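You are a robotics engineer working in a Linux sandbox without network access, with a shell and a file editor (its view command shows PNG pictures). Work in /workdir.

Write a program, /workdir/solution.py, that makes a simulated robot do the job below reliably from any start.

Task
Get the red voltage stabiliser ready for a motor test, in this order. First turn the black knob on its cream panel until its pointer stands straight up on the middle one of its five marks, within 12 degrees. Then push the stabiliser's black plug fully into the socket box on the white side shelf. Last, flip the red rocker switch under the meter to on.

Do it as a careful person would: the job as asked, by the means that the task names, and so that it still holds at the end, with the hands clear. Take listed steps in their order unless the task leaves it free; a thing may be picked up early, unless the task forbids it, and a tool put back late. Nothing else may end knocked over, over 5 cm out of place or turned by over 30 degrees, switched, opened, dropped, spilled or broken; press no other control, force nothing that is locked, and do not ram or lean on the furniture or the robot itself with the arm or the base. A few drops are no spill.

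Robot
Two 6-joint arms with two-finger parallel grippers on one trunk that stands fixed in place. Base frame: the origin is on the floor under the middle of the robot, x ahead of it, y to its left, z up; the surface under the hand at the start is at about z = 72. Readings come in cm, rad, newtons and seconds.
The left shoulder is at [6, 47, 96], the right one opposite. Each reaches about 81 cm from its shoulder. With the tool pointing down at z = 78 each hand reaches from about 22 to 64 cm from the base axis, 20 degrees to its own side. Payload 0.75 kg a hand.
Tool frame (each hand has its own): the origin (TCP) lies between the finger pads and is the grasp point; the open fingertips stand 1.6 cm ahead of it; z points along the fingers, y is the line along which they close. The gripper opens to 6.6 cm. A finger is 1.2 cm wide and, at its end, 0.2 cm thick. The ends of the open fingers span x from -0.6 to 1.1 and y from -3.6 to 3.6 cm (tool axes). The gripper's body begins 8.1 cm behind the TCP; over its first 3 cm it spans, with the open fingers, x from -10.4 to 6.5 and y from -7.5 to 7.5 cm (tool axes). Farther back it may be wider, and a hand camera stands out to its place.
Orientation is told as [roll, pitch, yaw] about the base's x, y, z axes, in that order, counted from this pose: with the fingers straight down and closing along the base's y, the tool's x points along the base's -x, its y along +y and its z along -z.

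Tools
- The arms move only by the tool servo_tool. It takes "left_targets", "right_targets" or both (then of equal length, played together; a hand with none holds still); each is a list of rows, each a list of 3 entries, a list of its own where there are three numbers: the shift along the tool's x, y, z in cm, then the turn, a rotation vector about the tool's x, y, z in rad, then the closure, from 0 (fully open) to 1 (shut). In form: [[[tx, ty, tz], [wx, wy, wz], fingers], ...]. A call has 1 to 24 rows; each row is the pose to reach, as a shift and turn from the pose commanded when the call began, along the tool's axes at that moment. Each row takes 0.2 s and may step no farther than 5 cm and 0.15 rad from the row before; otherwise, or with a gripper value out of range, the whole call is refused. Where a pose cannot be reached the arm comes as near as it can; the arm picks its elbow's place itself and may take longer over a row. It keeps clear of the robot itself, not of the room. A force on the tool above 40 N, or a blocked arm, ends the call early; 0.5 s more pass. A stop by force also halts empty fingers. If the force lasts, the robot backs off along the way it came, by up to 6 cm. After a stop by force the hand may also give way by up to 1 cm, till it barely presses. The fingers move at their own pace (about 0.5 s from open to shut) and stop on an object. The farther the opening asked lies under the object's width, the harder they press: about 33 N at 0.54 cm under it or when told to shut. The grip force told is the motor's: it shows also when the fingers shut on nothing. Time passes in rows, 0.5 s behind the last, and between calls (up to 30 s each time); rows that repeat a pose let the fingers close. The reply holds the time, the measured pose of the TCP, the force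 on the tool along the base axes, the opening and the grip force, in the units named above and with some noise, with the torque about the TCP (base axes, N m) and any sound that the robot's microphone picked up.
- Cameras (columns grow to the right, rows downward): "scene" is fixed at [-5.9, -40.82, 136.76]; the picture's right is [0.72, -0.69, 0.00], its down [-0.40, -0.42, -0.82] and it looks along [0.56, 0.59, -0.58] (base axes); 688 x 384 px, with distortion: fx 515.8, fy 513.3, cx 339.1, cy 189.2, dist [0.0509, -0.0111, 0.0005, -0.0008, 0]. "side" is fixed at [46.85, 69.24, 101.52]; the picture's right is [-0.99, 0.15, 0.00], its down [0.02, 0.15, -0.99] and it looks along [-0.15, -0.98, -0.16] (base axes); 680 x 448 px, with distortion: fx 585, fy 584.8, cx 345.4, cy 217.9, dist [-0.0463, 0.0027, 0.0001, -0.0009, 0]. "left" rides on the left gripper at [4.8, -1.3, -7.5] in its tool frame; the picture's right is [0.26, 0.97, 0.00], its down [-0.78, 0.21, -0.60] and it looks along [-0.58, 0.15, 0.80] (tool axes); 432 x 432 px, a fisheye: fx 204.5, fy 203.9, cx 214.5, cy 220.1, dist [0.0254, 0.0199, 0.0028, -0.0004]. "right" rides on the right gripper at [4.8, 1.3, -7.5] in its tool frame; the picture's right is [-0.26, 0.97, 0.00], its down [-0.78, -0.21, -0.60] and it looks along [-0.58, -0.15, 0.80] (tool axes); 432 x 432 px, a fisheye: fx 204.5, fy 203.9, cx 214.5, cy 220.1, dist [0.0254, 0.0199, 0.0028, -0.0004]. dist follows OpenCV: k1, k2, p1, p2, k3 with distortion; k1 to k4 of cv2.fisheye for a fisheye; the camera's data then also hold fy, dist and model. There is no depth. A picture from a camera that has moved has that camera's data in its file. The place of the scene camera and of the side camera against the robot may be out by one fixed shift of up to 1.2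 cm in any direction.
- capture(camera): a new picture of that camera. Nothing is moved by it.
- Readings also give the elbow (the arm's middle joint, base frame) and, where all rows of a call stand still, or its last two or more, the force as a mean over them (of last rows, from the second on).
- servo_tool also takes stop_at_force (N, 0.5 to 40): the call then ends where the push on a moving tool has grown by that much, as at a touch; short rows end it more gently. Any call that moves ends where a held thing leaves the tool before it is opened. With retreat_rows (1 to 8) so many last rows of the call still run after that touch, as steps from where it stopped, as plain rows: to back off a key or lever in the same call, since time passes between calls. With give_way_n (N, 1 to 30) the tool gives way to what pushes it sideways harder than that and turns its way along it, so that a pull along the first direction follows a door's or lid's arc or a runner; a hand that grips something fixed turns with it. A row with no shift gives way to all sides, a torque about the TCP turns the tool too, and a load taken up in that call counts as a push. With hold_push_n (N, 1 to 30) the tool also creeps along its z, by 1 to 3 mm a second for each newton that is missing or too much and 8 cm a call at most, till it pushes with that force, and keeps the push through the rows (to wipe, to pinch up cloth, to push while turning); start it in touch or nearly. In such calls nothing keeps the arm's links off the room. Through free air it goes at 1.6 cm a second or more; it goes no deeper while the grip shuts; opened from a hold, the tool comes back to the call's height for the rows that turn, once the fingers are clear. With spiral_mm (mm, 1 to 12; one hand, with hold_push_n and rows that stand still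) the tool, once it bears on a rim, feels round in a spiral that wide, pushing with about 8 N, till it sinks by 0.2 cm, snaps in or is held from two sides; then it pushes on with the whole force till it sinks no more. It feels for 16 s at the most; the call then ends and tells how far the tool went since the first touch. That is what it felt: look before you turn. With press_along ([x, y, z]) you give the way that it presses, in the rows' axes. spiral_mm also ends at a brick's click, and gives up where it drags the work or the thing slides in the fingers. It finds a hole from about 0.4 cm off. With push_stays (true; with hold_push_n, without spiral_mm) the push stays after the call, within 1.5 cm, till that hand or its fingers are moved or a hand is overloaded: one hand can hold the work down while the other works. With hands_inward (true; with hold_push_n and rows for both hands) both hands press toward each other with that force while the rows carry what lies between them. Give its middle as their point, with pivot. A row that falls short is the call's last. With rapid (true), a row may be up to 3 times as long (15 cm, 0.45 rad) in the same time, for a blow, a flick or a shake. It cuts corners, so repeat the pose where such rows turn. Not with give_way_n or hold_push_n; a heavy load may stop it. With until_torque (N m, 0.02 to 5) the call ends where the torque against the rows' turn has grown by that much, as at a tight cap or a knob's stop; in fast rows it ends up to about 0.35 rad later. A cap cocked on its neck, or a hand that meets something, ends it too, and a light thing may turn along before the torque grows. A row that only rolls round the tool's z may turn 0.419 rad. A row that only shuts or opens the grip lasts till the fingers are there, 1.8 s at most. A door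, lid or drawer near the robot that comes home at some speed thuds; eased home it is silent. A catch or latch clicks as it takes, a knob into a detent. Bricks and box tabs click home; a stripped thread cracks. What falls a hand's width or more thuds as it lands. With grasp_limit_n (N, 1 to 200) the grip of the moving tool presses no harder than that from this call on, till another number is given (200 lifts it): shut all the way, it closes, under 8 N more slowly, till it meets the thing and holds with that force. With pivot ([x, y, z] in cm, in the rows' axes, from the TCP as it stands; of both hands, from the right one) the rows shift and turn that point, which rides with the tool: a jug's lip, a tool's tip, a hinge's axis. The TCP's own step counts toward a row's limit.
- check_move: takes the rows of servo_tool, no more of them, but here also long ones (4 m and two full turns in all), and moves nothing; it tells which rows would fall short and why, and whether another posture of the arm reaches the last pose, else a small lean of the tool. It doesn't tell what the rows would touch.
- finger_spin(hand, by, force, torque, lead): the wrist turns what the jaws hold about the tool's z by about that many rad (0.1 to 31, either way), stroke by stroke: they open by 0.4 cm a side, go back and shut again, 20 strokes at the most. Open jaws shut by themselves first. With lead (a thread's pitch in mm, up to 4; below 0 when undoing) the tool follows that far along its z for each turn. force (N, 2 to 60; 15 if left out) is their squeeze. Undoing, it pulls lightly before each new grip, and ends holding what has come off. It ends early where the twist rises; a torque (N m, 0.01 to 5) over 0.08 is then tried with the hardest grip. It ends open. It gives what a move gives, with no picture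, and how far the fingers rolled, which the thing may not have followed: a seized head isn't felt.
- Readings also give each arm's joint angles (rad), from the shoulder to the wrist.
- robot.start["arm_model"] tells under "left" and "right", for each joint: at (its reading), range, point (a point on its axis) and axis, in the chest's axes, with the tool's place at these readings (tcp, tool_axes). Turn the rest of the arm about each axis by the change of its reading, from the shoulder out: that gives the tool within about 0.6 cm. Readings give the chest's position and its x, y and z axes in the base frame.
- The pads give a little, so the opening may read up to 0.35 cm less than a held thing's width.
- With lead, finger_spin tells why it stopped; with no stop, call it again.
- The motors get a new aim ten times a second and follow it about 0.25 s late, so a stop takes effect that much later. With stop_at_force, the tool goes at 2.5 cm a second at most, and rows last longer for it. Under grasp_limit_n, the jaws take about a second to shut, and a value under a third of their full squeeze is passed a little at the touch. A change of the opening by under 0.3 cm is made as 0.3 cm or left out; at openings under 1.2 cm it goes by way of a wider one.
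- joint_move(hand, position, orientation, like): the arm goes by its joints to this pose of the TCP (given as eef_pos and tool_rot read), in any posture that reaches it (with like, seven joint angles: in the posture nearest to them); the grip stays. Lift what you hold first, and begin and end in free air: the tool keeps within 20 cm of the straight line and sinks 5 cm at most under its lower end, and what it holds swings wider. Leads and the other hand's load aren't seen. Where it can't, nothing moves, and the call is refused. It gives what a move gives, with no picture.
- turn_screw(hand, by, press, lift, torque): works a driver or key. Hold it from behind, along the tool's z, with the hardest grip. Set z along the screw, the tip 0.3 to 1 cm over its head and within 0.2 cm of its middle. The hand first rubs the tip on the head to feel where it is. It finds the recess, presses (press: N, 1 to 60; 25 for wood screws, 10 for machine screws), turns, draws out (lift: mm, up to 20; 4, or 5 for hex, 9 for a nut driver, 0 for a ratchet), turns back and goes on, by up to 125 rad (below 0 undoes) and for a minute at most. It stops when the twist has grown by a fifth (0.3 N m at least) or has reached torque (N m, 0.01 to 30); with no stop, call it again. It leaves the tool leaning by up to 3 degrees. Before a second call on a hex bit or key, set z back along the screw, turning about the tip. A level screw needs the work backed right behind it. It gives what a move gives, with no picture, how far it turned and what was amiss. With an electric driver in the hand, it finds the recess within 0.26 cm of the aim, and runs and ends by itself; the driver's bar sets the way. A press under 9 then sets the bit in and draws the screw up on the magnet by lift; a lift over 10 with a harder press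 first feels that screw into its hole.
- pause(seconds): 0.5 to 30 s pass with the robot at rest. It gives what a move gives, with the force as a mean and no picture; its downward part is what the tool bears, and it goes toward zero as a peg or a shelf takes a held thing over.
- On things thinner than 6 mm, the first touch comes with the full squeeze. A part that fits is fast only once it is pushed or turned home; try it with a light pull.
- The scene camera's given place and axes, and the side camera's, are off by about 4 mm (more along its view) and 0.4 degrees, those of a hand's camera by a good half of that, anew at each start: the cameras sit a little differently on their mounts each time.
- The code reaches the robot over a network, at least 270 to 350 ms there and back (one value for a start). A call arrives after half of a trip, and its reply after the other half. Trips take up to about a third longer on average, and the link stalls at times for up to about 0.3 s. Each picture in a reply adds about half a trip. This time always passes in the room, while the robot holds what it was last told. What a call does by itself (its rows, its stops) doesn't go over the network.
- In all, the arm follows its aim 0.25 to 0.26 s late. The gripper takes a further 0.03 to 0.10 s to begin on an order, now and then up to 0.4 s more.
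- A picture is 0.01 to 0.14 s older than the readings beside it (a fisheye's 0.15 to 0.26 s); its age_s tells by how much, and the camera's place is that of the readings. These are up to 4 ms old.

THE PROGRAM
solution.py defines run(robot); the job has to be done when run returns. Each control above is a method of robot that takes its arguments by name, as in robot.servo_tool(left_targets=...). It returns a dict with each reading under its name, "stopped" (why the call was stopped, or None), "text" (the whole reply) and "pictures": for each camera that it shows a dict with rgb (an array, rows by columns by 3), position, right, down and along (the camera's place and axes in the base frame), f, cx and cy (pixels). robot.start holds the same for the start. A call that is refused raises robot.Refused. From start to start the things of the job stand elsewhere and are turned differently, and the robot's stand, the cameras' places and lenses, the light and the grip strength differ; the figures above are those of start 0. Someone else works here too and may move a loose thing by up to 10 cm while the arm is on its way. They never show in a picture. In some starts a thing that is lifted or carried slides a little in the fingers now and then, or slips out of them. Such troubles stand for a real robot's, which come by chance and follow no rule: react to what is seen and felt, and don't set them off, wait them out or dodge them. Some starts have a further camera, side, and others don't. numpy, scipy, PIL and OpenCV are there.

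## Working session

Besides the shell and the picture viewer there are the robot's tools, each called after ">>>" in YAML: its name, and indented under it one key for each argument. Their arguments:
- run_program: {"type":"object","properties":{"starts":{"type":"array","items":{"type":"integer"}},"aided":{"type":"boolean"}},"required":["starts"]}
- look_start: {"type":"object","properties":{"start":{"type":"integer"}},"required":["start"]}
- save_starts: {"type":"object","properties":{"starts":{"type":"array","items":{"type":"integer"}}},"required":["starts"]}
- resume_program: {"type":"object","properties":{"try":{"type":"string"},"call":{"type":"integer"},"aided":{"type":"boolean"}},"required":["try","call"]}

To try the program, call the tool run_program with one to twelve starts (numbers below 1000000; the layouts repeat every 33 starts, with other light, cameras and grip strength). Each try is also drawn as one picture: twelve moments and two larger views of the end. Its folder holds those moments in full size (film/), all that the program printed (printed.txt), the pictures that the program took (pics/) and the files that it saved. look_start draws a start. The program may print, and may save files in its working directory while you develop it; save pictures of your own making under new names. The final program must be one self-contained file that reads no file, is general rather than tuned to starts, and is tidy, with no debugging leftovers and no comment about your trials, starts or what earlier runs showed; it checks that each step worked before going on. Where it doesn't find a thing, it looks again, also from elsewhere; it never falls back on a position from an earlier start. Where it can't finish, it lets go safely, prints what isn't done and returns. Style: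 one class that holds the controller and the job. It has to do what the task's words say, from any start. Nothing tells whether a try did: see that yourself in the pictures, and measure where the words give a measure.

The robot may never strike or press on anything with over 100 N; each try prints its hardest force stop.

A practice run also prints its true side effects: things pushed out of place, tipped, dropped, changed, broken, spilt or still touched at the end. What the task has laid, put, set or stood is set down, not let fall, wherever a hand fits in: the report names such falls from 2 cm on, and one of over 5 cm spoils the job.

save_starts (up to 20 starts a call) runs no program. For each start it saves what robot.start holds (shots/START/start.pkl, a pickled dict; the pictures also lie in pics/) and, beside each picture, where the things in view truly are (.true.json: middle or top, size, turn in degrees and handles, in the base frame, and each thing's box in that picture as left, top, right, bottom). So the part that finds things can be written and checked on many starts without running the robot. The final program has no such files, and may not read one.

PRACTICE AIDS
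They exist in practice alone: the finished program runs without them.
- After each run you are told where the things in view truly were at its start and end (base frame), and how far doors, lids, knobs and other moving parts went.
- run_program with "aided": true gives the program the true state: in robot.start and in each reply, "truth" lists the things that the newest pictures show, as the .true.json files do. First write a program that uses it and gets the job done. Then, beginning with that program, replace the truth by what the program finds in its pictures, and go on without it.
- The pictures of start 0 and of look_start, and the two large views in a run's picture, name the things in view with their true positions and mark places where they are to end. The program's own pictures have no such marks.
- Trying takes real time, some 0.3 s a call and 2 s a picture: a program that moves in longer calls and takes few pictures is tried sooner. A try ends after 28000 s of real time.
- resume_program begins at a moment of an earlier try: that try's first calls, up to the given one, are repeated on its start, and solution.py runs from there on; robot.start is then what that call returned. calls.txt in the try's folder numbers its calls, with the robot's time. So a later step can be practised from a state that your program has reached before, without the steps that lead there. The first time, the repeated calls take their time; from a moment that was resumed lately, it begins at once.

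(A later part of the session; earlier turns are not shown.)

```bash
cd /workdir && cat src/40_control.py src/50_look.py
```

```text
def aimed(target, heading, pitch, distance):
    """A tool pose that points at a target from this far, with the camera on its lower side."""
    level = np.array([np.cos(heading), np.sin(heading), 0])
    z = level * np.cos(pitch) - UP * np.sin(pitch)
    return facing(target - distance * z, z, -level - UP)


def backed(T, distance):
    return T @ pose((0, 0, -distance))


def lifted(T, height):
    return pose(UP * height) @ T


def bearing(v):
    return np.arctan2(v[1], v[0])


class Job:
    """Controls the two arms and does the job with them.

    Joint angles and tool poses in here are the true ones: the readings plus the joint offsets
    that the hand cameras have shown. A step that can't be finished raises RuntimeError.
    """

    def __init__(self, robot):
        self.robot, self.now = robot, robot.start
        self.left, self.right = self.arms = [describe_arm(robot.start, hand) for hand in HANDS]
        self.panel = self.socket = self.plug = None
        self.sightings, self.heard = [], []

    # ------------------------------------------------------------------------ moving

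    def joints(self, arm, reading=None):
        reading = tool_reading(self.now, arm.hand) if reading is None else reading
        return polished(arm, np.delete(self.now[arm.hand + "_joint angles"], 2) * arm.sign, reading) + arm.offset

    def tool(self, arm):
        return forward(arm, self.joints(arm))

    def opening(self, arm):
        return self.now[arm.hand + "_opening"]

    def send(self, arm, poses, **options):
        """Command these poses, one a row; tells whether all of them were played."""
        steps = []
        for A, B in zip([arm.aim] + poses, poses):
            steps += line(A, B, 4.8, 0.145)
        for first in range(0, len(steps), 24):
            part = steps[first:first + 24]
            rows = [twist(arm.aim, T).reshape(2, 3).tolist() + [arm.closure] for T in part]
            self.now = self.robot.servo_tool(**{arm.hand + "_targets": rows}, **options)
            self.heard += [text for text in self.now["text"].splitlines() if text.startswith("heard")]
            arm.aim = part[-1]
            if self.now["stopped"]:
                arm.aim = tool_reading(self.now, arm.hand)
                return False
        return True

    def drive(self, arm, path, free=True, **options):
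        """Play a path of joint angles, with each joint led by the lag that its friction causes.

        In free air, what is left of the way at the end corrects the lags.
        """
        turned, way, commands = self.joints(arm), np.zeros(6), []
        for q in path:
            way = np.where(np.abs(q - turned) > 0.0015, np.sign(q - turned), way)
            turned = np.where((q - turned) * way > 0, q, turned)
            commands.append(q - arm.offset + arm.lag.mean(0) + way * (arm.lag[1] - arm.lag[0]) / 2)
        played = self.send(arm, list(chain(arm, commands + commands[-1:] * 2)[0]), **options)
        if played and free:
            short = (path[-1] - self.joints(arm)) * (0.6, 0.7, 0.6, 0.15, 0.25, 0.15)
            arm.lag = np.clip(arm.lag + short * [way < 0, way > 0], LAG - 0.02, LAG + 0.02)
        return played

    def glide(self, arm, *goals, **options):
        """Move the tool along straight lines."""
        poses = [T for A, B in zip((self.tool(arm),) + goals, goals) for T in line(A, B)]
        path = follow(arm, self.joints(arm), poses)
        if path is None:
            raise RuntimeError(f"the {arm.hand} arm can't follow a straight line")
        return self.drive(arm, path, **options)

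    def settle(self, arm, goal, within=0.2, point=(0, 0, 0), tries=5):
        """Go straight to a pose and correct with the big joints until a point of the tool is there."""
        self.glide(arm, goal)
        for _ in range(tries):
            q = self.joints(arm)
            places = chain(arm, np.vstack([q, q + 1e-4 * np.eye(6)[:3]]))[0] @ np.r_[point, 1]
            miss = apply(goal, point) - places[0, :3]
            if np.linalg.norm(miss) < within:
                return True
            q[:3] += np.linalg.solve((places[1:, :3] - places[0, :3]).T / 1e-4, miss)
            self.drive(arm, [q])
        return np.linalg.norm(apply(goal, point) - apply(self.tool(arm), point)) < within

    def set_fingers(self, arm, closure):
        arm.closure = closure
        self.send(arm, [arm.aim] * 4)

    def clearance(self, arm, path, reaching=False, floor=LOOSE_HEIGHT):
        """The free room round the arm at each posture.

        With `reaching`, the fingers and what they hold don't count. Up to `floor` over the bench
        there may be loose things.
        """
        centres, radii = balls(arm, path, 6.6 * (1 - arm.closure) if not arm.holding else 3.4)
        boxes = [(np.eye(4), (-20, -58, 78), (17.6, 58, 84))]
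        if self.panel is not None:
            boxes += [(self.panel, *CASE), (self.panel, KNOB - (1.9, 1.9, 0), KNOB + (1.9, 1.9, 2.4))]
        if self.socket is not None:
            boxes += [(self.socket, (-4.7, -4.7, -9), (4.7, 4.7, 0)), (self.socket, *PIPE)]
        room = np.min([box_distance(centres, *box) for box in boxes], 0)
        other = self.right if arm is self.left else self.left
        others, other_radii = balls(other, self.joints(other), 6.6)
        apart = np.linalg.norm(centres[:, :, None] - others[0], axis=-1) - other_radii - 2
        room = np.min([room, apart.min(-1), centres[..., 2] - BENCH - floor], 0) - radii
        return room[:, 13 * reaching:].min(1)

    def route(self, arm, goal, want):
        """A path of joint angles to `goal` that keeps `want` clear, or nearly what its ends have."""
        start = self.joints(arm)
        ends, rooms = chain(arm, [start, goal])[0], self.clearance(arm, [start, goal])

        def through(*stops):
            stops = [q for q in stops if q is not None]
            path = np.vstack([joint_line(arm, a, b) for a, b in zip(stops, stops[1:])])
            away = np.linalg.norm(chain(arm, path)[0][:, None, :3, 3] - ends[:, :3, 3], axis=-1)
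            need = np.minimum((rooms - 0.3 + 0.15 * away).min(1), want)
            return path if (self.clearance(arm, path) >= need).all() else None

        def raised_from(q, back, up):
            path = follow(arm, q, line(forward(arm, q), lifted(backed(forward(arm, q), back), up), 2), 0.03)
            return None if path is None or back + up == 0 else path[-1]

        lifts = [(0, 0), (5, 0), (3, 5), (0, 10), (6, 12)]
        for first, last in sorted(itertools.product(lifts, lifts), key=np.sum):
            path = through(start, raised_from(start, *first), raised_from(goal, *last), goal)
            if path is not None:
                return path
        random = np.random.default_rng(0)
        for spread in np.linspace(0.1, 0.6, 150):
            via = (start + goal) / 2 + spread * random.normal(size=6)
            if slack(arm, via) > 0.05:
                path = through(start, raised_from(start, 4, 2), via, raised_from(goal, 4, 2), goal)
                if path is not None:
                    return path
        return None

    def margin(self, arm):
        """The room to keep: more while the arm's offsets aren't known."""
        return 2.5 if arm.calibrated else 4.5

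    def travel(self, arm, goal):
        """Go to a posture through free air; tells whether there was a way."""
        for _ in range(3):
            path = self.route(arm, goal, self.margin(arm))
            if path is None:
                return False
            if not self.drive(arm, path):
                raise RuntimeError(f"the {arm.hand} arm met something on its way")
            if np.abs(self.joints(arm) - goal).max() < 0.3:
                return True
        return False

    def visit(self, arm, poses, room=None):
        """Go to the first of these tool poses that is in reach and has room."""
        room = self.margin(arm) - 1 if room is None else room
        for T in poses:
            options = [q for q in postures(arm, T) if abs(q[3]) < 2.2]
            for q in sorted(options, key=lambda q: np.abs(q - self.joints(arm)).sum()):
                if self.clearance(arm, q)[0] >= room and self.travel(arm, q):
                    return True
        return False

    def park(self, arm):
        """Draw the arm back, out of the other one's way."""
        inward = -np.sign(arm.shoulder[1])
        spots = [(arm.shoulder + (reach * np.cos(turn), inward * reach * np.sin(turn), 8), inward * turn)
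                 for turn in (0.4, 0.7, 1.0) for reach in (23, 19)]
        if not self.visit(arm, [aimed(place, heading, 75 * DEG, 0) for place, heading in spots], 5):
            raise RuntimeError(f"the {arm.hand} arm has no way back")

    def plan(self, arm, poses, floor=LOOSE_HEIGHT):
        """The best way to lead the tool through these poses: its merit and its first posture."""
        best = -np.inf, None
        steps = [T for A, B in zip(poses, poses[1:]) for T in line(A, B, 2, 0.15)]
        for q in postures(arm, poses[0]):
            path = follow(arm, q, steps, 0.05)
            if path is None:
                continue
            path = np.vstack([q, path])
            room = self.clearance(arm, path, True, floor).min()
            if room > 0.4:
                straight_wrist = max(0.3 - np.abs(path[:, 4]).min(), 0)
                stretched = max(0.2 - min(slack(arm, p) for p in path), 0)
                merit = min(room, 2) - 8 * straight_wrist - 8 * stretched - 0.4 * np.abs(path[:, 3]).max()
                best = max(best, (merit, q), key=lambda option: option[0])
        return best

    # ------------------------------------------------------------------------ looking

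    def hand_view(self, arm, pic):
        q = self.joints(arm, camera_place(pic) @ inv(arm.told_mount))
        view = make_view(pic, forward(arm, q) @ arm.mount)
        view.arm, view.read = arm, q - arm.offset
        hide_fingers(view, forward(arm, q), self.opening(arm))
        return view

    def look(self, arm):
        return self.hand_view(arm, self.robot.capture(camera=arm.hand)["pictures"][arm.hand])

    def room_views(self, fresh=True):
        """What the fixed cameras show."""
        pics = {name: pic for name, pic in self.robot.start["pictures"].items() if name not in HANDS}
        if fresh:
            pics = {name: self.robot.capture(camera=name)["pictures"][name] for name in pics}
        return [make_view(pic, camera_place(pic)) for pic in pics.values()]

    def fit(self, view, shape, guess, spread, radius):
        """Find a shape near a guess: gives its pose and how well it fits."""
        T, fit, shown = locate(view, shape, guess, spread, radius)
        return T, fit * min(shown + 0.5, 1)

    def fit_mount(self, arm):
        """Find out from the open fingers in its picture where the camera sits on the hand."""
        view = make_view(self.robot.start["pictures"][arm.hand], arm.told_mount)
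        shifts = itertools.product(np.linspace(-0.6, 0.6, 5), np.linspace(-0.6, 0.6, 5), (-0.4, 0, 0.4))
        fits = [refine(view, finger_shape, T, [0.25] * 3 + [0.005] * 3, np.eye(4))
                for _, T, _ in search(view, finger_shape, [pose(shift) for shift in shifts], 1, 3, 1)]
        T, fit, _ = max(fits, key=lambda found: found[1])
        arm.mount = inv(T) @ arm.told_mount if fit > 0.55 else arm.told_mount

    def calibrate(self):
        """Fit both arms' joint offsets, and the level panel and socket, to all sightings."""
        def placed(T, change):
            return pose(T[:3, 3] + change[:3], pose(turn=UP * change[3])[:3, :3] @ T[:3, :3])

        def misses(x):
            things = {"panel": placed(self.panel, x[12:16]), "socket": placed(self.socket, x[16:])}
            rows = [x[:12] / 0.03, x[12:] / np.tile((5, 5, 5, 0.3), 2),
                    [(things["panel"][2, 3] - BENCH) / 0.3, (things["socket"][2, 3] - SOCKET_TOP) / 0.4]]
            for arm, read, name, seen in self.sightings:
                T = forward(arm, read + (x[:6] if arm is self.left else x[6:12])) @ arm.mount @ seen
                middle = pose((0, 8 * (name == "panel"), 0))
                spread = np.repeat([0.06 + 0.006 * np.linalg.norm(seen[:3, 3]), 0.012], 3)
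                miss = twist(things[name] @ middle, T @ middle) / spread
                rows.append(miss / (1 + (miss / 3) ** 2) ** 0.25)
            return np.concatenate(rows)

        x = least_squares(misses, np.r_[self.left.offset, self.right.offset, np.zeros(8)]).x
        self.left.offset, self.right.offset = x[:6], x[6:12]
        self.panel, self.socket = placed(self.panel, x[12:16]), placed(self.socket, x[16:])

    def note(self, view, name, T):
        """Take a sighting into the calibration; gives the thing's pose as this view now has it."""
        seen = inv(view.place) @ T
        self.sightings.append((view.arm, view.read, name, seen))
        self.calibrate()
        view.arm.calibrated = True
        view.place = forward(view.arm, view.read + view.arm.offset) @ view.arm.mount
        return view.place @ seen

    def sighted(self, name):
        return sum(sighting[2] == name for sighting in self.sightings)

    def see_panel(self, arm):
        """Look at the panel from where the hand is: gives the view and the panel's pose, or None."""
        view = self.look(arm)
        if not self.sighted("panel"):
            spread, radius = (4, 2, 4, 0.08, 0.25, 0.08), 90
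        elif not arm.calibrated:
            spread, radius = (2, 2, 2, 0.08, 0.08, 0.08), 60
        else:
            spread, radius = (0.8, 0.8, 0.8, 0.04, 0.04, 0.04), 30
        T, fit = self.fit(view, panel_shape, self.panel, spread, radius)
        return view, self.note(view, "panel", T) if fit > 0.58 else None

    def study_panel(self, arm):
        """Look at the panel from afar and then from nearer, from other sides if it isn't found."""
        for distance, pitches in ((17, (50, 40, 60)), (9, (40, 50, 30))):
            for turns in ((0, 15, -15, 30, -30), (25, 45, 60), (-25, -45, -60)):
                target, heading = apply(self.panel, (0, 8, 0)), bearing(-self.panel[:3, 2])
                spots = [aimed(target, heading + turn * DEG, pitch * DEG, distance + more)
                         for more in (0, 4) for turn in turns for pitch in pitches]
                if self.visit(arm, spots) and self.see_panel(arm)[1] is not None:
                    break
            else:
                raise RuntimeError("the stabiliser's panel wasn't found")

    def set_socket(self, T):
        """Keep the socket level, with its x axis pointing away from the stabiliser."""
        away = np.sign(T[:3, 0] @ (T[:3, 3] - self.panel[:3, 3]))
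        self.socket = facing(T[:3, 3], UP, away * T[:3, 0])

    def socket_candidates(self, views):
        def near(point):
            return np.linalg.norm(point - self.panel[:3, 3]) < 55 and 18 < point[0] < 80

        stances = [pose(UP * SOCKET_TOP, UP * turn * DEG) for turn in range(0, 180, 10)]
        return agreed([scan(view, socket_shape, stances, near, [1.5] * 3 + [0.05] * 3) for view in views], 0.35)

    def see_socket(self, arm, view=None):
        view = view or self.look(arm)
        spread, radius = [([2] * 3 + [0.08, 0.08, 0.15], 60), ([0.6] * 3 + [0.03] * 3, 25),
                          ([0.25] * 3 + [0.01] * 3, 10)][min(self.sighted("socket"), 2)]
        T, fit = self.fit(view, socket_shape, self.socket, spread, radius)
        return self.note(view, "socket", T) if fit > 0.5 else None

    def study_socket(self):
        """Look at the socket from afar and then from nearer, with the hand that is to reach it."""
        arm = self.left
        for distance in (16, 7):
            for turns in ((0, 15, -15), (25, 40), (-25, -40)):
                target = self.socket[:3, 3]
                spots = [aimed(target, bearing(target - arm.shoulder) + turn * DEG, pitch * DEG, distance + more)
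                         for more in (0, 3, 6) for turn in turns for pitch in (55, 48, 65)]
                if self.visit(arm, spots) and self.see_socket(arm) is not None:
                    break
            else:
                raise RuntimeError("the socket wasn't found")

    def survey(self):
        """Find the stabiliser and the socket roughly, before anything moves."""
        for arm in self.arms:
            self.fit_mount(arm)
        views = self.room_views(False) + [self.hand_view(arm, self.robot.start["pictures"][arm.hand])
                                          for arm in self.arms]
        self.panel = find_case(views)
        self.set_socket(self.socket_candidates(views)[0])
```

```bash
cd /workdir && cat src/60_knob.py src/70_plug.py src/80_switch.py
```

```text
    # ------------------------------------------------------------------------ the knob

    def knob_plan(self, arm, panel, turn):
        """The best way to turn the knob clockwise: merit, first posture, first grip, last grip."""
        options = []
        for pitch, middle in itertools.product((35, 28, 42), range(-30, 31, 10)):
            grips = [knob_grip(panel, pitch * DEG, middle * DEG + part * turn) for part in (0.5, 0.25, 0, -0.25, -0.5)]
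            merit, q = self.plan(arm, [backed(grips[0], 4)] + grips + [backed(grips[-1], 4)])
            options.append((merit - 0.01 * abs(middle) - 0.03 * abs(pitch - 35), q, pitch * DEG, middle * DEG))
        return max(options, key=lambda option: option[0])

    def turn_knob(self, arm, turn):
        _, q, pitch, middle = self.knob_plan(arm, self.panel, turn)
        if q is None or not self.travel(arm, q):
            raise RuntimeError("the knob is out of reach")
        panel = self.see_panel(arm)[1]
        panel = self.panel if panel is None else panel
        grips = [knob_grip(panel, pitch, middle + part * turn) for part in np.linspace(0.5, -0.5, 9)]
        self.glide(arm, backed(grips[0], 1.5))
        self.settle(arm, grips[0])
        self.set_fingers(arm, 1)
        if 2.5 < self.opening(arm) < 4.2:
            self.glide(arm, *grips[1:], free=False)
        self.set_fingers(arm, 0)
        self.glide(arm, backed(self.tool(arm), 4))

    def read_knob(self, arm):
        """The pointer's angle, seen from where the hand is or else from other sides."""
        for turn, pitch in ((0, 35), (15, 45), (-15, 45), (0, 55), (None, None)):
            view, panel = self.see_panel(arm)
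            angle = None if panel is None else pointer_angle(view, panel)
            if angle is not None:
                return angle
            if turn is not None:
                heading = bearing(-self.panel[:3, 2]) + turn * DEG
                self.visit(arm, [aimed(apply(self.panel, KNOB), heading + more * DEG, pitch * DEG, distance)
                                 for more in (0, 10, -10, 20, -20) for distance in (6, 9)])
        raise RuntimeError("the knob's pointer can't be made out")

    def set_knob(self):
        arm = max(self.arms, key=lambda arm: self.knob_plan(arm, self.panel, 40 * DEG)[0])
        self.study_panel(arm)
        for attempt in range(8):
            angle = self.read_knob(arm)
            if abs(angle) < (5 if attempt < 5 else 8) * DEG:
                return
            self.turn_knob(arm, -angle / np.ceil(abs(angle) / (48 * DEG)))
        raise RuntimeError("the knob doesn't come to its middle mark")

    # ------------------------------------------------------------------------ the plug

    def plug_candidates(self, views, middle, radius):
        def near(point):
            return np.linalg.norm(point - middle) < radius and point[0] > 16

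        stances = [pose(UP * (BENCH + PIN_END), UP * turn * DEG) for turn in range(0, 360, 15)]
        found = agreed([scan(view, plug_shape, stances, near, [1.5] * 3 + [0.05] * 3) for view in views], 0.45)
        return [T for T in found if box_distance(T[:3, 3], self.panel, *CASE) > 0]

    def see_plug(self, arm, guess, view=None):
        T, fit = self.fit(view or self.look(arm), plug_shape, guess, (0.6, 0.6, 0.35, 0.12, 0.05, 0.15), 20)
        return T if fit > 0.5 else None

    def find_plug(self, arm):
        """Search the fixed cameras' pictures, and make sure with the hand's from close by."""
        for guess in self.plug_candidates(self.room_views(), self.panel[:3, 3], 50)[:3]:
            target = guess[:3, 3]
            spots = [aimed(target, bearing(target - arm.shoulder) + turn * DEG, pitch * DEG, distance)
                     for distance in (9, 13, 18) for turn in (0, 20, -20, 40, -40) for pitch in (60, 50, 70)]
            if self.visit(arm, spots):
                view = self.look(arm)
                for T in self.plug_candidates([view], target, 15)[:1]:
                    plug = self.see_plug(arm, T, view)
                    if plug is not None:
                        return plug
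        raise RuntimeError("the plug wasn't found")

    def socket_plan(self, grip):
        """The best way to put the plug in with this grip: merit, first posture, turn in the socket."""
        options = []
        for turn in (0, np.pi):
            seat = self.socket @ pose(UP * PLUG_HALF[2], UP * turn) @ grip
            options.append(self.plan(self.left, [lifted(seat, 4), seat, backed(seat, 3)], 1) + (turn,))
        return max(options, key=lambda option: option[0])

    def socket_grips(self):
        """The grips with which the plug can be put in, each with its merit."""
        grips = [plug_grip(side, tilt * DEG) for side in (1, -1) for tilt in (35, 31, 39, 43)]
        return [(merit, grip) for grip in grips for merit in self.socket_plan(grip)[:1] if merit > -1]

    def pick_plan(self, plug, grips):
        """The best of these grips for taking the plug: merit, first posture, grip."""
        options = [(-np.inf, None, None)]
        for worth, grip in grips:
            merit, q = self.plan(self.left, [backed(plug @ grip, 5), plug @ grip, lifted(plug @ grip, 3)], 3)
            options.append((min(merit, worth) + 0.2 * (merit + worth), q, grip))
        return max(options, key=lambda option: option[0])

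    def stage_plan(self, plug, grips):
        """The best way to set the plug where one of these grips can take it, however it turns.

        Gives the arm, its first posture, its grip and the plug's new pose.
        """
        heading, stands = bearing(plug[:3, 0]), []
        for x, z in itertools.product((-9, -5, -1), (9, 14, 19, 23)):
            place = np.r_[apply(self.panel, (x, 0, z))[:2], plug[2, 3]]
            good = [self.pick_plan(pose(place, UP * (heading + turn * DEG)), grips)[0] > 0.5
                    for turn in range(-90, 90, 20)]
            worth = np.average(good, weights=np.hanning(11)[1:-1] + 0.3) * 10 - 0.1 * gap(plug, pose(place))[0]
            stands += [(worth - 0.02 * abs(turn), pose(place, UP * (heading + turn * DEG))) for turn in (0, 25, -25)]
        stands = sorted(stands, key=lambda stand: -stand[0])[:18]
        options = []
        for arm, side, tilt in itertools.product(self.arms, (1, -1), (35, 25, 12)):
            grip = plug_grip(side, tilt * DEG)
            take = [backed(plug @ grip, 5), plug @ grip, lifted(plug @ grip, 1)]
            if self.plan(arm, take, 3)[1] is not None:
                for worth, stand in stands:
                    merit, q = self.plan(arm, take + [lifted(stand @ grip, 1), backed(stand @ grip, 4)], 3)
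                    options.append((min(merit, 1) + worth + 0.02 * tilt, arm, q, grip, stand))
        best = max(options, key=lambda option: option[0], default=[-np.inf])
        if np.isinf(best[0]):
            raise RuntimeError("the plug is out of reach")
        return best[1:]

    def stage_plug(self, plug, grips):
        self.park(self.left)
        arm, q, grip, stand = self.stage_plan(plug, grips)
        if not arm.calibrated:
            self.study_panel(arm)
        self.pick_plug(arm, plug, q, grip)
        stand[2, 3] = (self.tool(arm) @ inv(self.grip))[2, 3]
        self.glide(arm, lifted(self.tool(arm), 1), lifted(stand @ self.grip, 1))
        self.glide(arm, stand @ self.grip, free=False)
        self.set_fingers(arm, 0)
        arm.holding = False
        self.glide(arm, backed(self.tool(arm), 4))
        if arm is self.right:
            self.park(arm)

    def pick_plug(self, arm, plug, q, grip):
        if not self.travel(arm, q):
            raise RuntimeError("there is no way to the plug")
        for back in (1.5, 0):
            plug = self.see_plug(arm, plug)
            if plug is None:
                raise RuntimeError("the plug isn't where it was")
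            self.settle(arm, backed(plug @ grip, back), 0.25)
        self.set_fingers(arm, 1)
        if not 2.8 < self.opening(arm) < 3.7:
            raise RuntimeError("the fingers missed the plug")
        arm.holding, self.grip = True, inv(plug) @ self.tool(arm)

    def carry(self, arm, q):
        """Take what the hand holds to a posture, straight if the arm can do that."""
        path = follow(arm, self.joints(arm), line(self.tool(arm), forward(arm, q), 1.5, 0.08), 0.03)
        if path is None or np.abs(path[-1] - q).max() > 0.1 or self.clearance(arm, path, floor=0).min() < 0.5:
            return self.travel(arm, q)
        return self.drive(arm, path)

    def see_held(self, arm, view):
        """Measure how the plug sits in the fingers."""
        tool = view.place @ inv(arm.mount)
        held = inv(self.grip)
        square = facing(held[:3, 3] * (1, 0, 1), held[:3, 2] * (1, 0, 1), held[:3, 0] * (0, 1, 0))
        T, fit = self.fit(view, plug_shape, tool @ square, (0.15, 0.3, 0.3, 0.12, 0.03, 0.03), 15)
        self.grip = inv(T) @ tool
        hide_plug(view, T)

    def insert_plug(self):
        arm = self.left
        self.glide(arm, lifted(self.tool(arm), 3))
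        self.see_held(arm, self.look(arm))
        _, q, turn = self.socket_plan(self.grip)
        if q is None or not self.carry(arm, q):
            raise RuntimeError("there is no way to the socket with this grip")
        socket = self.socket
        for height in (PIN_END + 1.5, PIN_END + 0.8):
            self.settle(arm, socket @ pose(UP * height, UP * turn) @ self.grip, 0.2, inv(self.grip)[:3, 3])
            view = self.look(arm)
            self.see_held(arm, view)
            seen = self.see_socket(arm, view)
            socket = socket if seen is None else pose(seen[:3, 3], self.socket[:3, :3])
        for height in (PIN_END + 0.2, PLUG_HALF[2] + 0.5):
            self.settle(arm, socket @ pose(UP * height, UP * turn) @ self.grip, 0.12, inv(self.grip)[:3, 3])
        self.socket_seen = socket

    def push_down(self, arm, force, rows=10):
        """Push down; the soft joints need the push aimed toward the shoulder to come out straight."""
        tool = self.tool(arm)
        inward = unit((arm.shoulder - tool[:3, 3]) * (1, 1, 0))
        along = tool[:3, :3].T @ unit(0.45 * inward - UP)
        return self.send(arm, [arm.aim] * rows, hold_push_n=force, press_along=along.tolist())

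    # ------------------------------------------------------------------------ the switch

    def rocker_plan(self, arm):
        """The best way to press the rocker: merit, first posture, the tool's pitch and heading."""
        options = []
        for pitch, turn in itertools.product((34, 28, 39), (0, 12, -12, 24, -24)):
            touch = rocker_touch(self.panel, pitch * DEG, turn * DEG, 0.3)
            merit, q = self.plan(arm, [backed(touch, 5), touch], 2)
            options.append((merit - 0.02 * abs(turn), q, pitch * DEG, turn * DEG))
        return max(options, key=lambda option: option[0])

    def press_rocker(self, arm, depth):
        _, q, pitch, turn = self.rocker_plan(arm)
        if q is None or not self.travel(arm, q):
            raise RuntimeError("the switch is out of reach")
        panel = self.see_panel(arm)[1]
        panel = self.panel if panel is None else panel
        self.set_fingers(arm, 1)
        self.settle(arm, rocker_touch(panel, pitch, turn, 2.0), 0.15, FINGERTIP)
        self.glide(arm, rocker_touch(panel, pitch, turn, 0.6 - depth), free=False)
        self.glide(arm, rocker_touch(panel, pitch, turn, 2.0), backed(rocker_touch(panel, pitch, turn, 2.0), 4))
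        self.set_fingers(arm, 0)
```

```bash
cd /workdir && cat dev/hook.py dev/e6.py dev/build.sh dev/resume.sh dev/lib.py dev/tr.py dev/c7.py dev/c10.py; ls runs; nproc
```

```text
# ---- development hooks (never part of the final program)
import pickle, time
np.set_printoptions(precision=2, suppress=True, linewidth=170)
class Tap:
    def __init__(self, robot):
        self._r = robot; self.start = robot.start; self.Refused = robot.Refused; self.log = []; self.truth = {}
        self._note('start', {}, robot.start)
    def _note(self, name, kw, rep):
        for t in rep.get('truth') or []: self.truth[t['name']] = t
        self.log.append(dict(call=name, kw=kw, rep=dict(rep)))
    def __getattr__(self, name):
        def call(**kw):
            rep = getattr(self._r, name)(**kw); self._note(name, kw, rep)
            if rep.get('stopped'): print('   [call %d %s stopped: %s]' % (len([l for l in self.log if 'call' in l]) - 1, name, rep['stopped']))
            return rep
        return call
def true_frames(T):
    v=T['voltage stabiliser']; a=v['yaw']*DEG; n=np.array([-np.sin(a),np.cos(a),0])
    panel=facing(np.r_[v['centre'][:2],72]+14.55*n,n,np.cross(UP,n))
    socket=pose(np.r_[T['socket']['centre'][:2],73.4],UP*T['socket']['yaw']*DEG)
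    p=T['stabiliser plug']; plug=pose(np.r_[p['centre'][:2],p['centre'][2]+.8],UP*p['yaw']*DEG)@pose((0,1.05,0))
    return panel,socket,plug
def watch(job, tap):
    fit0 = job.fit
    def fit(view, shape, guess, spread, radius):
        T, q = fit0(view, shape, guess, spread, radius)
        k = max(i for i, l in enumerate(tap.log) if l.get('call') in ('capture', 'start'))
        d = twist(guess, T)
        tap.log.append(dict(fit=shape.__name__, pic=k, hand=getattr(getattr(view, 'arm', None), 'hand', None), place=view.place.copy(), guess=guess, spread=spread, radius=radius, T=T, q=q, free=np.packbits(view.free > 0)))
        print('   fit#%d %s q=%.2f moved %s %s' % (len(tap.log) - 1, shape.__name__[:-6], q, d[:3], (d[3:] / DEG).round(1)))
        return T, q
    job.fit = fit
    def traced(name):
        f = getattr(job, name)
        def g(*a, **k):
            print('>', name, *[x.hand if hasattr(x, 'hand') else round(x, 2) for x in a if hasattr(x, 'hand') or isinstance(x, float)], 'call', len([l for l in tap.log if 'call' in l]) - 1)
            return f(*a, **k)
        setattr(job, name, g)
    for name in TRACE:
        if hasattr(job, name): traced(name)
TRACE = 'study_panel turn_knob find_plug pick_plug stage_plug insert_plug press_plug switch_on press_rocker'.split()
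def finish(job, tap):
    tap.log.append(dict(end=1, offset=[a.offset for a in job.arms], mount=[a.mount for a in job.arms], panel=job.panel, socket=job.socket))
    print('offsets', *[(a.offset / DEG).round(1) for a in job.arms])
    pickle.dump(tap.log, open('log.pkl', 'wb'))
def checkpoint(job, tap, name, **extra):
    import copy
    state={k:v for k,v in job.__dict__.items() if k!='robot' and not callable(v)}; state['now']={k:v for k,v in job.now.items() if k not in('pictures','truth')}
    call=len([l for l in tap.log if 'call' in l])-1
    tap.log.append(dict(checkpoint=name,at=call,state=pickle.dumps((state,extra,tap.truth,[k for k in tap.start['pictures']]))))
    print('checkpoint',name,'call',call)
def restore(robot,blob):
    import base64,zlib
    state,extra,truth,cams=pickle.loads(zlib.decompress(base64.b64decode(blob))); tap=Tap(robot); tap.truth=truth; tap.start=dict(robot.start,pictures={k:None for k in cams})
    j=Job.__new__(Job); j.__dict__.update(state); j.robot=tap; watch(j,tap); return j,tap,extra
def rel(j,tap):
    P,S,G=true_frames(tap.truth); S=S if (S[:3,0]@j.socket[:3,0])>0 else S@pose(turn=UP*np.pi)
    d=inv(S)@G; return 'true plug in socket %s yaw %.1f tilt %d'%(d[:3,3],bearing(d[:3,0])/DEG,tap.truth['stabiliser plug']['tilt'])
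def est(j,tap):
    a=j.left; j.look(a); d=inv(j.socket_seen)@j.tool(a)@inv(j.grip); print('est',d[:3,3],'z',d[:3,2],'%.1f'%(bearing(d[:3,0])/DEG), rel(j,tap),'F',j.now['left_contact_force'],j.heard)
def run(robot):
    tap=Tap(robot); j=Job(tap); watch(j,tap)
    try:
        j.survey()
        for a in j.arms: j.park(a)
        a=j.left
        j.study_panel(a); j.study_socket(); G=j.socket_grips()
        for _ in range(3):
            plug=j.find_plug(a); print('plug',plug[:3,3],bearing(plug[:3,0])/DEG, plug[:3,2])
            m,q,grip=j.pick_plan(plug,G)
            if m>0.3: break
            j.stage_plug(plug,G)
        print('merit',m,'tool z',grip[:3,2])
        j.pick_plug(a,plug,q,grip); print('opening',j.opening(a))
        j.insert_plug(); est(j,tap); checkpoint(j,tap,'in')
        j.heard=[]
        for f in (8,12,16,20,24):
            j.push_down(a,f); print(f,end=' '); est(j,tap)
            if j.heard: break
        r0=tool_reading(j.now,'left'); print('aim - reading',twist(r0,a.aim))
        j.send(a,[a.aim]*4); print('rest',twist(r0,tool_reading(j.now,'left')),j.now['left_contact_force'])
        j.push_down(a,1); print('eased',twist(r0,tool_reading(j.now,'left')),j.now['left_contact_force'])
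        a.aim=tool_reading(j.now,'left')
        j.set_fingers(a,0); a.holding=False; print('open',twist(r0,tool_reading(j.now,'left')),j.now['left_contact_force'])
        j.glide(a,backed(j.tool(a),4),free=False); print('backed',twist(r0,tool_reading(j.now,'left')),j.now['left_contact_force'])
        r0=tool_reading(j.now,'left'); print('aim - reading',twist(r0,a.aim))
        j.now=tap.joint_move(hand='left',position=a.aim[:3,3].tolist(),orientation=Rotation.from_matrix(a.aim[:3,:3]@TOOL_DOWN).as_euler('xyz').tolist(),like=list(j.now['left_joint angles']))
        print('resync',twist(r0,tool_reading(j.now,'left')))
        v=j.look(a); print(rel(j,tap)); j.fit(v,plug_shape,j.socket_seen@pose(UP*1.25,UP*j.socket_plan(j.grip)[2]),[.3]*3+[.03]*3,10)
        j.park(a); checkpoint(j,tap,'out')
        print([j.rocker_plan(x)[::2] for x in j.arms])
        a=max(j.arms,key=lambda x:j.rocker_plan(x)[0]+x.calibrated*5)
        j.heard=[]; j.press_rocker(a,0.4); print(j.heard); j.see_panel(a); j.park(a); j.room_views()
    finally: finish(j,tap)
#!/bin/bash
cd /workdir; if [ -n "$1" ]; then cat src/*.py dev/hook.py dev/$1.py > solution.py; else cat src/*.py > solution.py; fi; python -c "import solution"; rm -rf __pycache__
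#!/bin/bash
# resume.sh run checkpoint script
cd /workdir; cat src/*.py dev/hook.py dev/$3.py > solution.py
python - $1 $2 <<'PY'
import sys,pickle,base64,zlib
L=pickle.load(open(f'runs/{sys.argv[1]}/log.pkl','rb')); l=[l for l in L if l.get('checkpoint')==sys.argv[2]][int(0)]
open('solution.py','a').write('\nBLOB=%r\n'%base64.b64encode(zlib.compress(l['state']))); print('call',l['at'])
PY
import sys,os,pickle,json,glob; sys.path.insert(0,'/workdir/dev')
exec(compile(''.join(open(_f).read() for _f in sorted(glob.glob('/workdir/src/*.py'))),'SRC','exec'))
exec(open('/workdir/dev/hook.py').read()); exec(open('/workdir/dev/cam.py').read())
from mont import mont
from plot import plot
camT=camera_place; toolT=tool_reading
def loadstart(s):
    st=pickle.load(open(f'/workdir/shots/{s}/start.pkl','rb')); st['truth']=[t for f in glob.glob(f'/workdir/shots/{s}/pics/*.true.json') for t in json.load(open(f))['things']]
    return st
def truth(s): return true_frames({t['name']:t for t in loadstart(s%33)['truth']})
def loadlog(run): return pickle.load(open((glob.glob(f'/workdir/runs/{run}/log.pkl') or glob.glob(f'/workdir/runs/{run}*/log.pkl'))[0],'rb'))
def overlay(view,shape,T,half=None,size=432,gain=1.4,others=(),label=None):
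    o,px,n=drawn(view,shape,T)
    c=(px.min(0)+px.max(0))/2; half=half or max(20,(px.max(0)-px.min(0)).max()*.6); k=size/(2*half)
    M=np.array([[k,0,size/2-k*c[0]],[0,k,size/2-k*c[1]]])
    rgb=view.rgb[...,::-1]*gain; rgb=rgb.copy(); rgb[...,0]+=40*(1-view.free)
    im=np.clip(cv2.warpAffine(rgb,M,(size,size),flags=cv2.INTER_CUBIC),0,255).astype(np.uint8)
    for sh,TT,col in list(others)+[(shape,T,None)]:
        o,px,n=drawn(view,sh,TT)
        for p,kind in zip(px,o[:,6]):
            q=M@np.r_[p,1]; cv2.circle(im,(int(q[0]*16),int(q[1]*16)),18,col or [(0,255,0),(0,255,255),(255,0,255)][int(kind)],-1,cv2.LINE_AA,4)
    if label: cv2.putText(im,label,(3,13),0,.45,(255,255,0))
    return im
def startviews(st,cams=('scene','side','left','right')):
    V={}
    for k in cams:
        v=make_view(st['pictures'][k],camT(st['pictures'][k]))
        if k in HANDS: hide_fingers(v,toolT(st,k),6.6)
        V[k]=v
    return V
def logview(L,i):
    l=L[i]; pic=L[l['pic']]['rep']['pictures'][l['hand']]; v=make_view(pic,l['place']); v.free=np.unpackbits(l['free']).reshape(v.free.shape).astype(np.float32); return v
def showfits(run,ids=None,size=300,cols=5,gain=1.4,out='dev/m.png',half=None):
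    L=loadlog(run); ids=ids or [i for i,l in enumerate(L) if 'fit' in l]
    mont([overlay(logview(L,i),globals()[L[i]['fit']],L[i]['T'],size=size,gain=gain,half=half,label='%d q%.2f'%(i,L[i]['q'])) for i in ids],out,cols)
def setq(j,a,q):
    T=forward(a,q); j.now[a.hand+'_joint angles']=np.insert(q*a.sign,2,0); j.now[a.hand+'_eef_pos']=T[:3,3]; j.now[a.hand+'_tool_rot']=Rotation.from_matrix(T[:3,:3]@TOOL_DOWN).as_euler('xyz')
def mock(s):
    st=loadstart(s); j=Job(SimpleNamespace(start=st)); j.now=dict(st); j.panel,j.socket,j.plug=truth(s)
    for a in j.arms:
        a.mount=a.told_mount; inward=-np.sign(a.shoulder[1]); setq(j,a,postures(a,aimed(a.shoulder+(23*np.cos(.4),inward*23*np.sin(.4),8),inward*.4,75*DEG,0))[0])
    return j
exec(open('dev/lib.py').read())
L=loadlog(sys.argv[1]); C=[l for l in L if 'call' in l]; a0=int(sys.argv[2]); a1=int(sys.argv[3]) if len(sys.argv)>3 else 999
for k,l in enumerate(C):
    if not a0<=k<=a1: continue
    r=l['rep']; p=[t for t in r.get('truth') or [] if t['name']=='stabiliser plug']; ps=' plug %s y%.0f t%.0f'%(p[0]['centre'],p[0]['yaw'],p[0]['tilt']) if p else ''
    if l['call']=='capture': print(k,'  cap',l['kw']['camera'],ps); continue
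    h='left' if 'left_targets' in l['kw'] or l['kw'].get('hand')=='left' else 'right'; T=tool_reading(r,h)
    print(k,h[0],len(l['kw'].get(h+'_targets',[])),'t%.0f'%r['clock'],T[:3,3].round(1),'az%.0f tilt%.0f'%(bearing(T[:3,2])/DEG,np.arccos(-T[2,2])/DEG),'op',r[h+'_opening'],'F',r[h+'_contact_force'],{a:b for a,b in l['kw'].items() if 'targets' not in a and a!='press_along'} or '',[x for x in r['text'].split('\n') if 'heard' in x] or '',(r['stopped'] or '')[:70])
exec(open('dev/lib.py').read())
showfits(sys.argv[1],[int(x) for x in sys.argv[2:]],size=400,cols=4,half=75)
exec(open('dev/lib.py').read()); exec(open('dev/calib.py').read())
def make(p,I=None):
    hx,hy,hz,r,pe,pr,px,cz,c0,c1,py=p
    H=np.array([hx,hy,hz])
    def shape(eye):
        core, body = H - r, []
        for axis, count in enumerate((9, 6, 6)):
            b, c = core[(axis + 1) % 3], core[(axis + 2) % 3]
            body.append(rod(eye, axis, [(b, c), (b, -c), (-b, c), (-b, -c)], r, np.linspace(-1, 1, count) * core[axis]))
        parts = np.vstack(
            [rod(eye, 1, [(cz, 0)], np.linspace(c0, c1, 6), np.linspace(-1.4, -3.1, 6))]
            + [rod(eye, 2, [(x, py)], pr, np.linspace(-1.4, -2.7, 5)) for x in (-px, px)]
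            + [(x+d, py+.1*np.sign(eye[1]), -pe, 1, 0, 0, EDGE) for x in (-px, px) for d in (-.03,0,.03)])
        toward = parts[:, None, :3] + np.linspace(0, 5, 21)[:, None] * unit(eye - parts[:, :3])[:, None]
        return np.vstack(body + [parts[(np.abs(toward) - H).max(2).min(1) > 0.05]])
    return shape
items=[]
for run,ids,held in (('010_start2',(19,22,25),(30,35,41,45)),('011_start3',(19,29,33,45,49,52),()),('011_start1',(),(31,))):
    L=loadlog(run)
    for i in ids+held:
        T=L[i]['T']
        if i in ids: T=pose(T[:3,3],UP*bearing(T[:3,0]))
        items.append(dict(view=logview(L,i),T=T,prior=T,spread=[.6,.6,.6,.015,.015,.1] if i in ids else [.6,.6,.6,.1,.05,.05]))
if __name__=='__main__':
  for hz,pe in ((1.05,3.0),(1.2,2.85)):
    par=[1.7,1.14,hz,.3,pe,.21,1.05,0,.42,.27,0]
    for I in items:
        I['T']=locate(I['view'],make(par),I['prior'],I['spread'],8)[0]
    par,sd=calibrate(items,make,par,[.005,.2,.2,.1,.3,.05,.1,.3,.1,.1,.2],None,rounds=8,verbose=False)
    print(par.round(3),sd.round(3),np.round([I['q'] for I in items],2))
  mont([overlay(I['view'],make(par),I['T'],size=300) for I in items],'dev/m.png',5)
003_start0
004_start0
005_start2
005_start3
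006_start0
007_start1
007_start17
008_start1
008_start29
008_start8
009_start2
009_start3
010_start2
010_start3
011_start1
011_start3
012_start1
012_start3
013_start0
013_start13
2
```

View /workdir/start0/pics/000_scene.png

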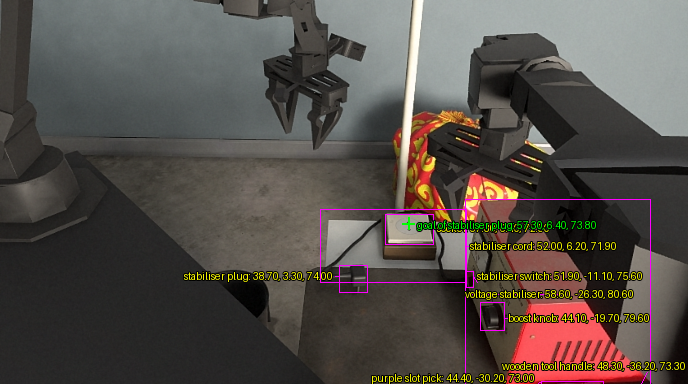

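```bash
cd /workdir && cat runs/013_start13/printed.txt | tail -50; python dev/tr.py 013_start13 28 | cut -c1-200
```

```text
> study_panel left call 2
   fit#5 panel q=0.83 moved [-1.09 -1.06 -0.73] [-2.6  2.4 -1.8]
   fit#8 panel q=0.81 moved [-0.64  0.02  0.08] [-0.9  0.2 -0.5]
   fit#11 socket q=0.55 moved [ 0.35 -0.12  0.96] [0.6 0.5 0.8]
   fit#14 socket q=0.65 moved [ 0.24 -0.11 -0.26] [ 0.3  0.3 -0.1]
> find_plug left call 10
   fit#19 plug q=0.70 moved [-0.04  0.01 -0.04] [-0.5 -0.2  0.7]
plug [33.59 -2.95 74.59] 136.38210848396375 [-0.02 -0.04  1.  ]
merit 1.7160840798509869 tool z [ 0.    0.68 -0.73]
> pick_plug left call 14
   fit#22 plug q=0.68 moved [0.17 0.08 0.3 ] [ 5.2  2.6 -0.6]
   fit#26 plug q=0.68 moved [ 0.05 -0.18 -0.  ] [-3.6  0.1 -2.3]
opening 3.32
> insert_plug call 21
   fit#31 plug q=0.61 moved [-0.04 -0.07  0.01] [-0.  -0.9 -0.1]
   fit#35 plug q=0.63 moved [-0.02  0.15 -0.08] [-0.9 -0.5 -0.3]
   fit#36 socket q=0.71 moved [ 0.52 -0.04 -0.1 ] [-0.2 -0.5 -0. ]
   fit#40 plug q=0.60 moved [-0.01 -0.23  0.11] [-5.4 -0.4 -1.2]
   fit#41 socket q=0.71 moved [ 0.21  0.02 -0.07] [-0.4 -0.1 -0. ]
est [-0.03  0.01  1.7 ] z [ 0.01 -0.    1.  ] -179.7 true plug in socket [-0.09 -0.2   1.7 ] yaw -177.0 tilt 6 F [-10.5, 6.0, 9.5] []
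checkpoint in call 37
8 est [-0.01  0.01  1.23] z [-0.    0.04  1.  ] -179.6 true plug in socket [-0.16 -0.27  1.2 ] yaw -177.0 tilt 8 F [6.7, -3.4, 8.2] []
12 est [-0.04  0.41  0.44] z [-0.01  0.08  1.  ] -180.0 true plug in socket [-0.18  0.15  0.5 ] yaw -178.0 tilt 7 F [10.0, -8.2, 16.2] []
16 est [-0.03  0.49  0.44] z [-0.01  0.12  0.99] 179.8 true plug in socket [-0.26  0.22  0.5 ] yaw -179.0 tilt 7 F [11.1, -9.1, 28.5] []
   [call 44 servo_tool stopped: stopped in row 10 (left hand): the force on the tool passed its limit at 40 N (the readings are from after the stop); the commanded pose is now the measured one]
20 est [-0.06  0.51  0.37] z [-0.01  0.16  0.99] 179.7 true plug in socket [-0.19  0.29  0.5 ] yaw -179.0 tilt 7 F [-4.7, 2.6, 1.2] []
24 est [0.03 0.46 0.33] z [-0.01  0.25  0.97] 179.8 true plug in socket [-0.28  0.22  0.5 ] yaw -180.0 tilt 8 F [1.3, -0.2, 23.5] []
aim - reading [-0.04 -0.26  0.05  0.01  0.09 -0.  ]
rest [ 0.01  0.   -0.01 -0.   -0.   -0.  ] [0.3, 0.3, 23.5]
eased [-0.09 -0.16  0.15  0.01  0.06 -0.  ] [-13.6, 10.3, 13.2]
open [-0.13 -0.15  0.18  0.01  0.06 -0.  ] [-3.7, 3.6, 2.2]
backed [ 1.21 -0.3  -3.54  0.    0.09 -0.  ] [15.5, -7.7, -10.6]
aim - reading [-3.3   0.65 -1.15 -0.01 -0.06  0.01]
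resync [-0.35  0.15 -0.23 -0.   -0.01  0.  ]
true plug in socket [-0.42 -0.53  0.5 ] yaw -168.0 tilt 8
   fit#67 plug q=0.41 moved [ 0.23  0.52 -0.85] [ 0.  -2.3 -0.4]
checkpoint out call 55
[(np.float64(-1.9596490691172177), 0.4886921905584123), (np.float64(0.10759722240275549), 0.6806784082777885)]
> press_rocker left 0.4 call 55
   fit#74 panel q=0.80 moved [-0.37  0.    0.1 ] [-0.1  0.3 -0.5]
['heard: click, click']
   fit#86 panel q=0.78 moved [-0.12 -0.01  0.03] [-0.1 -0.1 -0.3]
offsets [-0.   1.  -2.   1.7 -1.4 -3.3] [-0.  0. -0.  0.  0. -0.]
28 l 3 t66 [60.8 10.7 78.4] az-48 tilt42 op 3.29 F [-7.2, 3.5, 4.6]   
29   cap left  plug [59.8, 10.5, 76.5] y-133 t1
30 l 4 t69 [61.  10.7 77.6] az-46 tilt48 op 3.29 F [4.6, -1.3, 2.4]   
31 l 3 t71 [60.9 10.6 77.5] az-46 tilt48 op 3.29 F [-13.4, 5.2, 9.9]   
32 l 3 t72 [61.2 10.9 77.6] az-46 tilt48 op 3.29 F [-1.0, 1.2, -7.3]   
33 l 3 t74 [60.9 10.4 77.7] az-47 tilt48 op 3.29 F [-0.9, 0.2, -3.0]   
34 l 3 t75 [60.9 10.5 77.6] az-47 tilt47 op 3.29 F [-7.8, 3.5, -0.6]   
35 l 3 t76 [61.1 10.4 77.9] az-47 tilt48 op 3.29 F [-8.7, 2.1, 1.4]   
36 l 5 t78 [61.1 10.6 76.5] az-46 tilt48 op 3.29 F [-10.5, 6.0, 9.5]   
37   cap left  plug [60.1, 10.4, 74.3] y-132 t6
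38 l 10 t81 [61.2 10.5 76.2] az-45 tilt51 op 3.29 F [6.7, -3.4, 8.2] {'hold_push_n': 8}  
39   cap left  plug [60.1, 10.3, 73.8] y-132 t8
40 l 10 t85 [61.1 10.8 75.6] az-45 tilt54 op 3.29 F [10.0, -8.2, 16.2] {'hold_push_n': 12}  
41   cap left  plug [59.8, 10.6, 73.1] y-133 t7
42 l 10 t88 [61.1 11.  75.7] az-45 tilt57 op 3.29 F [11.1, -9.1, 28.5] {'hold_push_n': 16}  
43   cap left  plug [59.7, 10.6, 73.1] y-134 t7
44 l 10 t91 [61.2 11.1 75.7] az-44 tilt59 op 3.27 F [-4.7, 2.6, 1.2] {'hold_push_n': 20}  stopped in row 10 (left hand): the force on the tool passed its limit 
45   cap left  plug [59.7, 10.7, 73.1] y-134 t7
46 l 10 t94 [61.3 11.3 75.7] az-44 tilt64 op 3.27 F [1.3, -0.2, 23.5] {'hold_push_n': 24}  
47   cap left  plug [59.7, 10.6, 73.1] y-135 t8
48 l 4 t96 [61.3 11.3 75.7] az-44 tilt65 op 3.27 F [0.3, 0.3, 23.5]   
49 l 10 t99 [61.3 11.1 75.7] az-44 tilt61 op 3.27 F [-13.6, 10.3, 13.2] {'hold_push_n': 1}  
50 l 4 t102 [61.3 11.  75.7] az-44 tilt61 op 6.59 F [-3.7, 3.6, 2.2]   
51 l 8 t104 [58.4 13.7 76.1] az-44 tilt59 op 6.59 F [15.5, -7.7, -10.6]   
52 l 0 t105 [58.5 13.8 76.5] az-44 tilt60 op 6.59 F [13.2, -9.9, -11.5] {'hand': 'left', 'position': [59.302353630429586, 13.56384941475067, 79.52275565621387], 'orientation': [0.09330357050992366, -1
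53   cap left  plug [60.0, 9.8, 73.1] y-123 t8
54 l 24 t112 [ 28.   31.6 103. ] az-74 tilt21 op 6.59 F [11.2, -5.3, 4.6]   
55 l 5 t114 [ 25.7  38.4 103.3] az-28 tilt13 op 6.59 F [9.0, -3.3, 7.6]   
56 l 24 t119 [51.4 -2.6 77.3] az-39 tilt59 op 6.59 F [-11.6, 12.7, 8.9]   
57 l 1 t120 [51.4 -2.7 77.4] az-39 tilt59 op 6.59 F [-9.7, 11.0, 9.7]   
58   cap left  plug [60.0, 9.8, 73.1] y-123 t8
59 l 4 t124 [51.4 -2.7 77.4] az-39 tilt59 op 0.0 F [-5.5, 6.2, 6.4]   
60 l 7 t126 [53.6 -4.8 75.7] az-40 tilt59 op 0.0 F [-12.5, 8.5, 12.1]   
61 l 3 t128 [53.6 -4.6 75.6] az-39 tilt59 op 0.0 F [7.5, -5.6, -6.1]   
62 l 3 t129 [53.6 -4.7 75.6] az-40 tilt59 op 0.0 F [1.1, -1.6, -7.2]   
63 l 3 t130 [53.6 -4.7 75.7] az-40 tilt59 op 0.0 F [4.0, -4.8, -9.0]   
64 l 3 t132 [53.8 -4.9 76.4] az-40 tilt60 op 0.0 F [11.5, -10.2, -12.8]   
65 l 3 t133 [53.7 -4.8 76.3] az-40 tilt60 op 0.0 F [12.7, -11.0, -14.0]   
66 l 5 t135 [54.6 -6.2 75.2] az-41 tilt59 op 0.0 F [-15.5, 9.3, 15.4]  ['heard: click, click'] 
67 l 11 t138 [51.1 -2.4 78.3] az-39 tilt60 op 0.0 F [14.7, -13.2, -11.8]   
68 l 4 t141 [51.  -2.4 78.3] az-39 tilt60 op 6.59 F [0.7, -0.4, 0.1]   
69   cap left  plug [60.0, 9.8, 73.1] y-123 t8
70 l 24 t148 [ 25.4  37.9 103.8] az-28 tilt15 op 6.59 F [9.0, -5.5, 5.7]   
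71   cap scene  plug [60.0, 9.8, 73.1] y-123 t8
72   cap side  plug [60.0, 9.8, 73.1] y-123 t8
```

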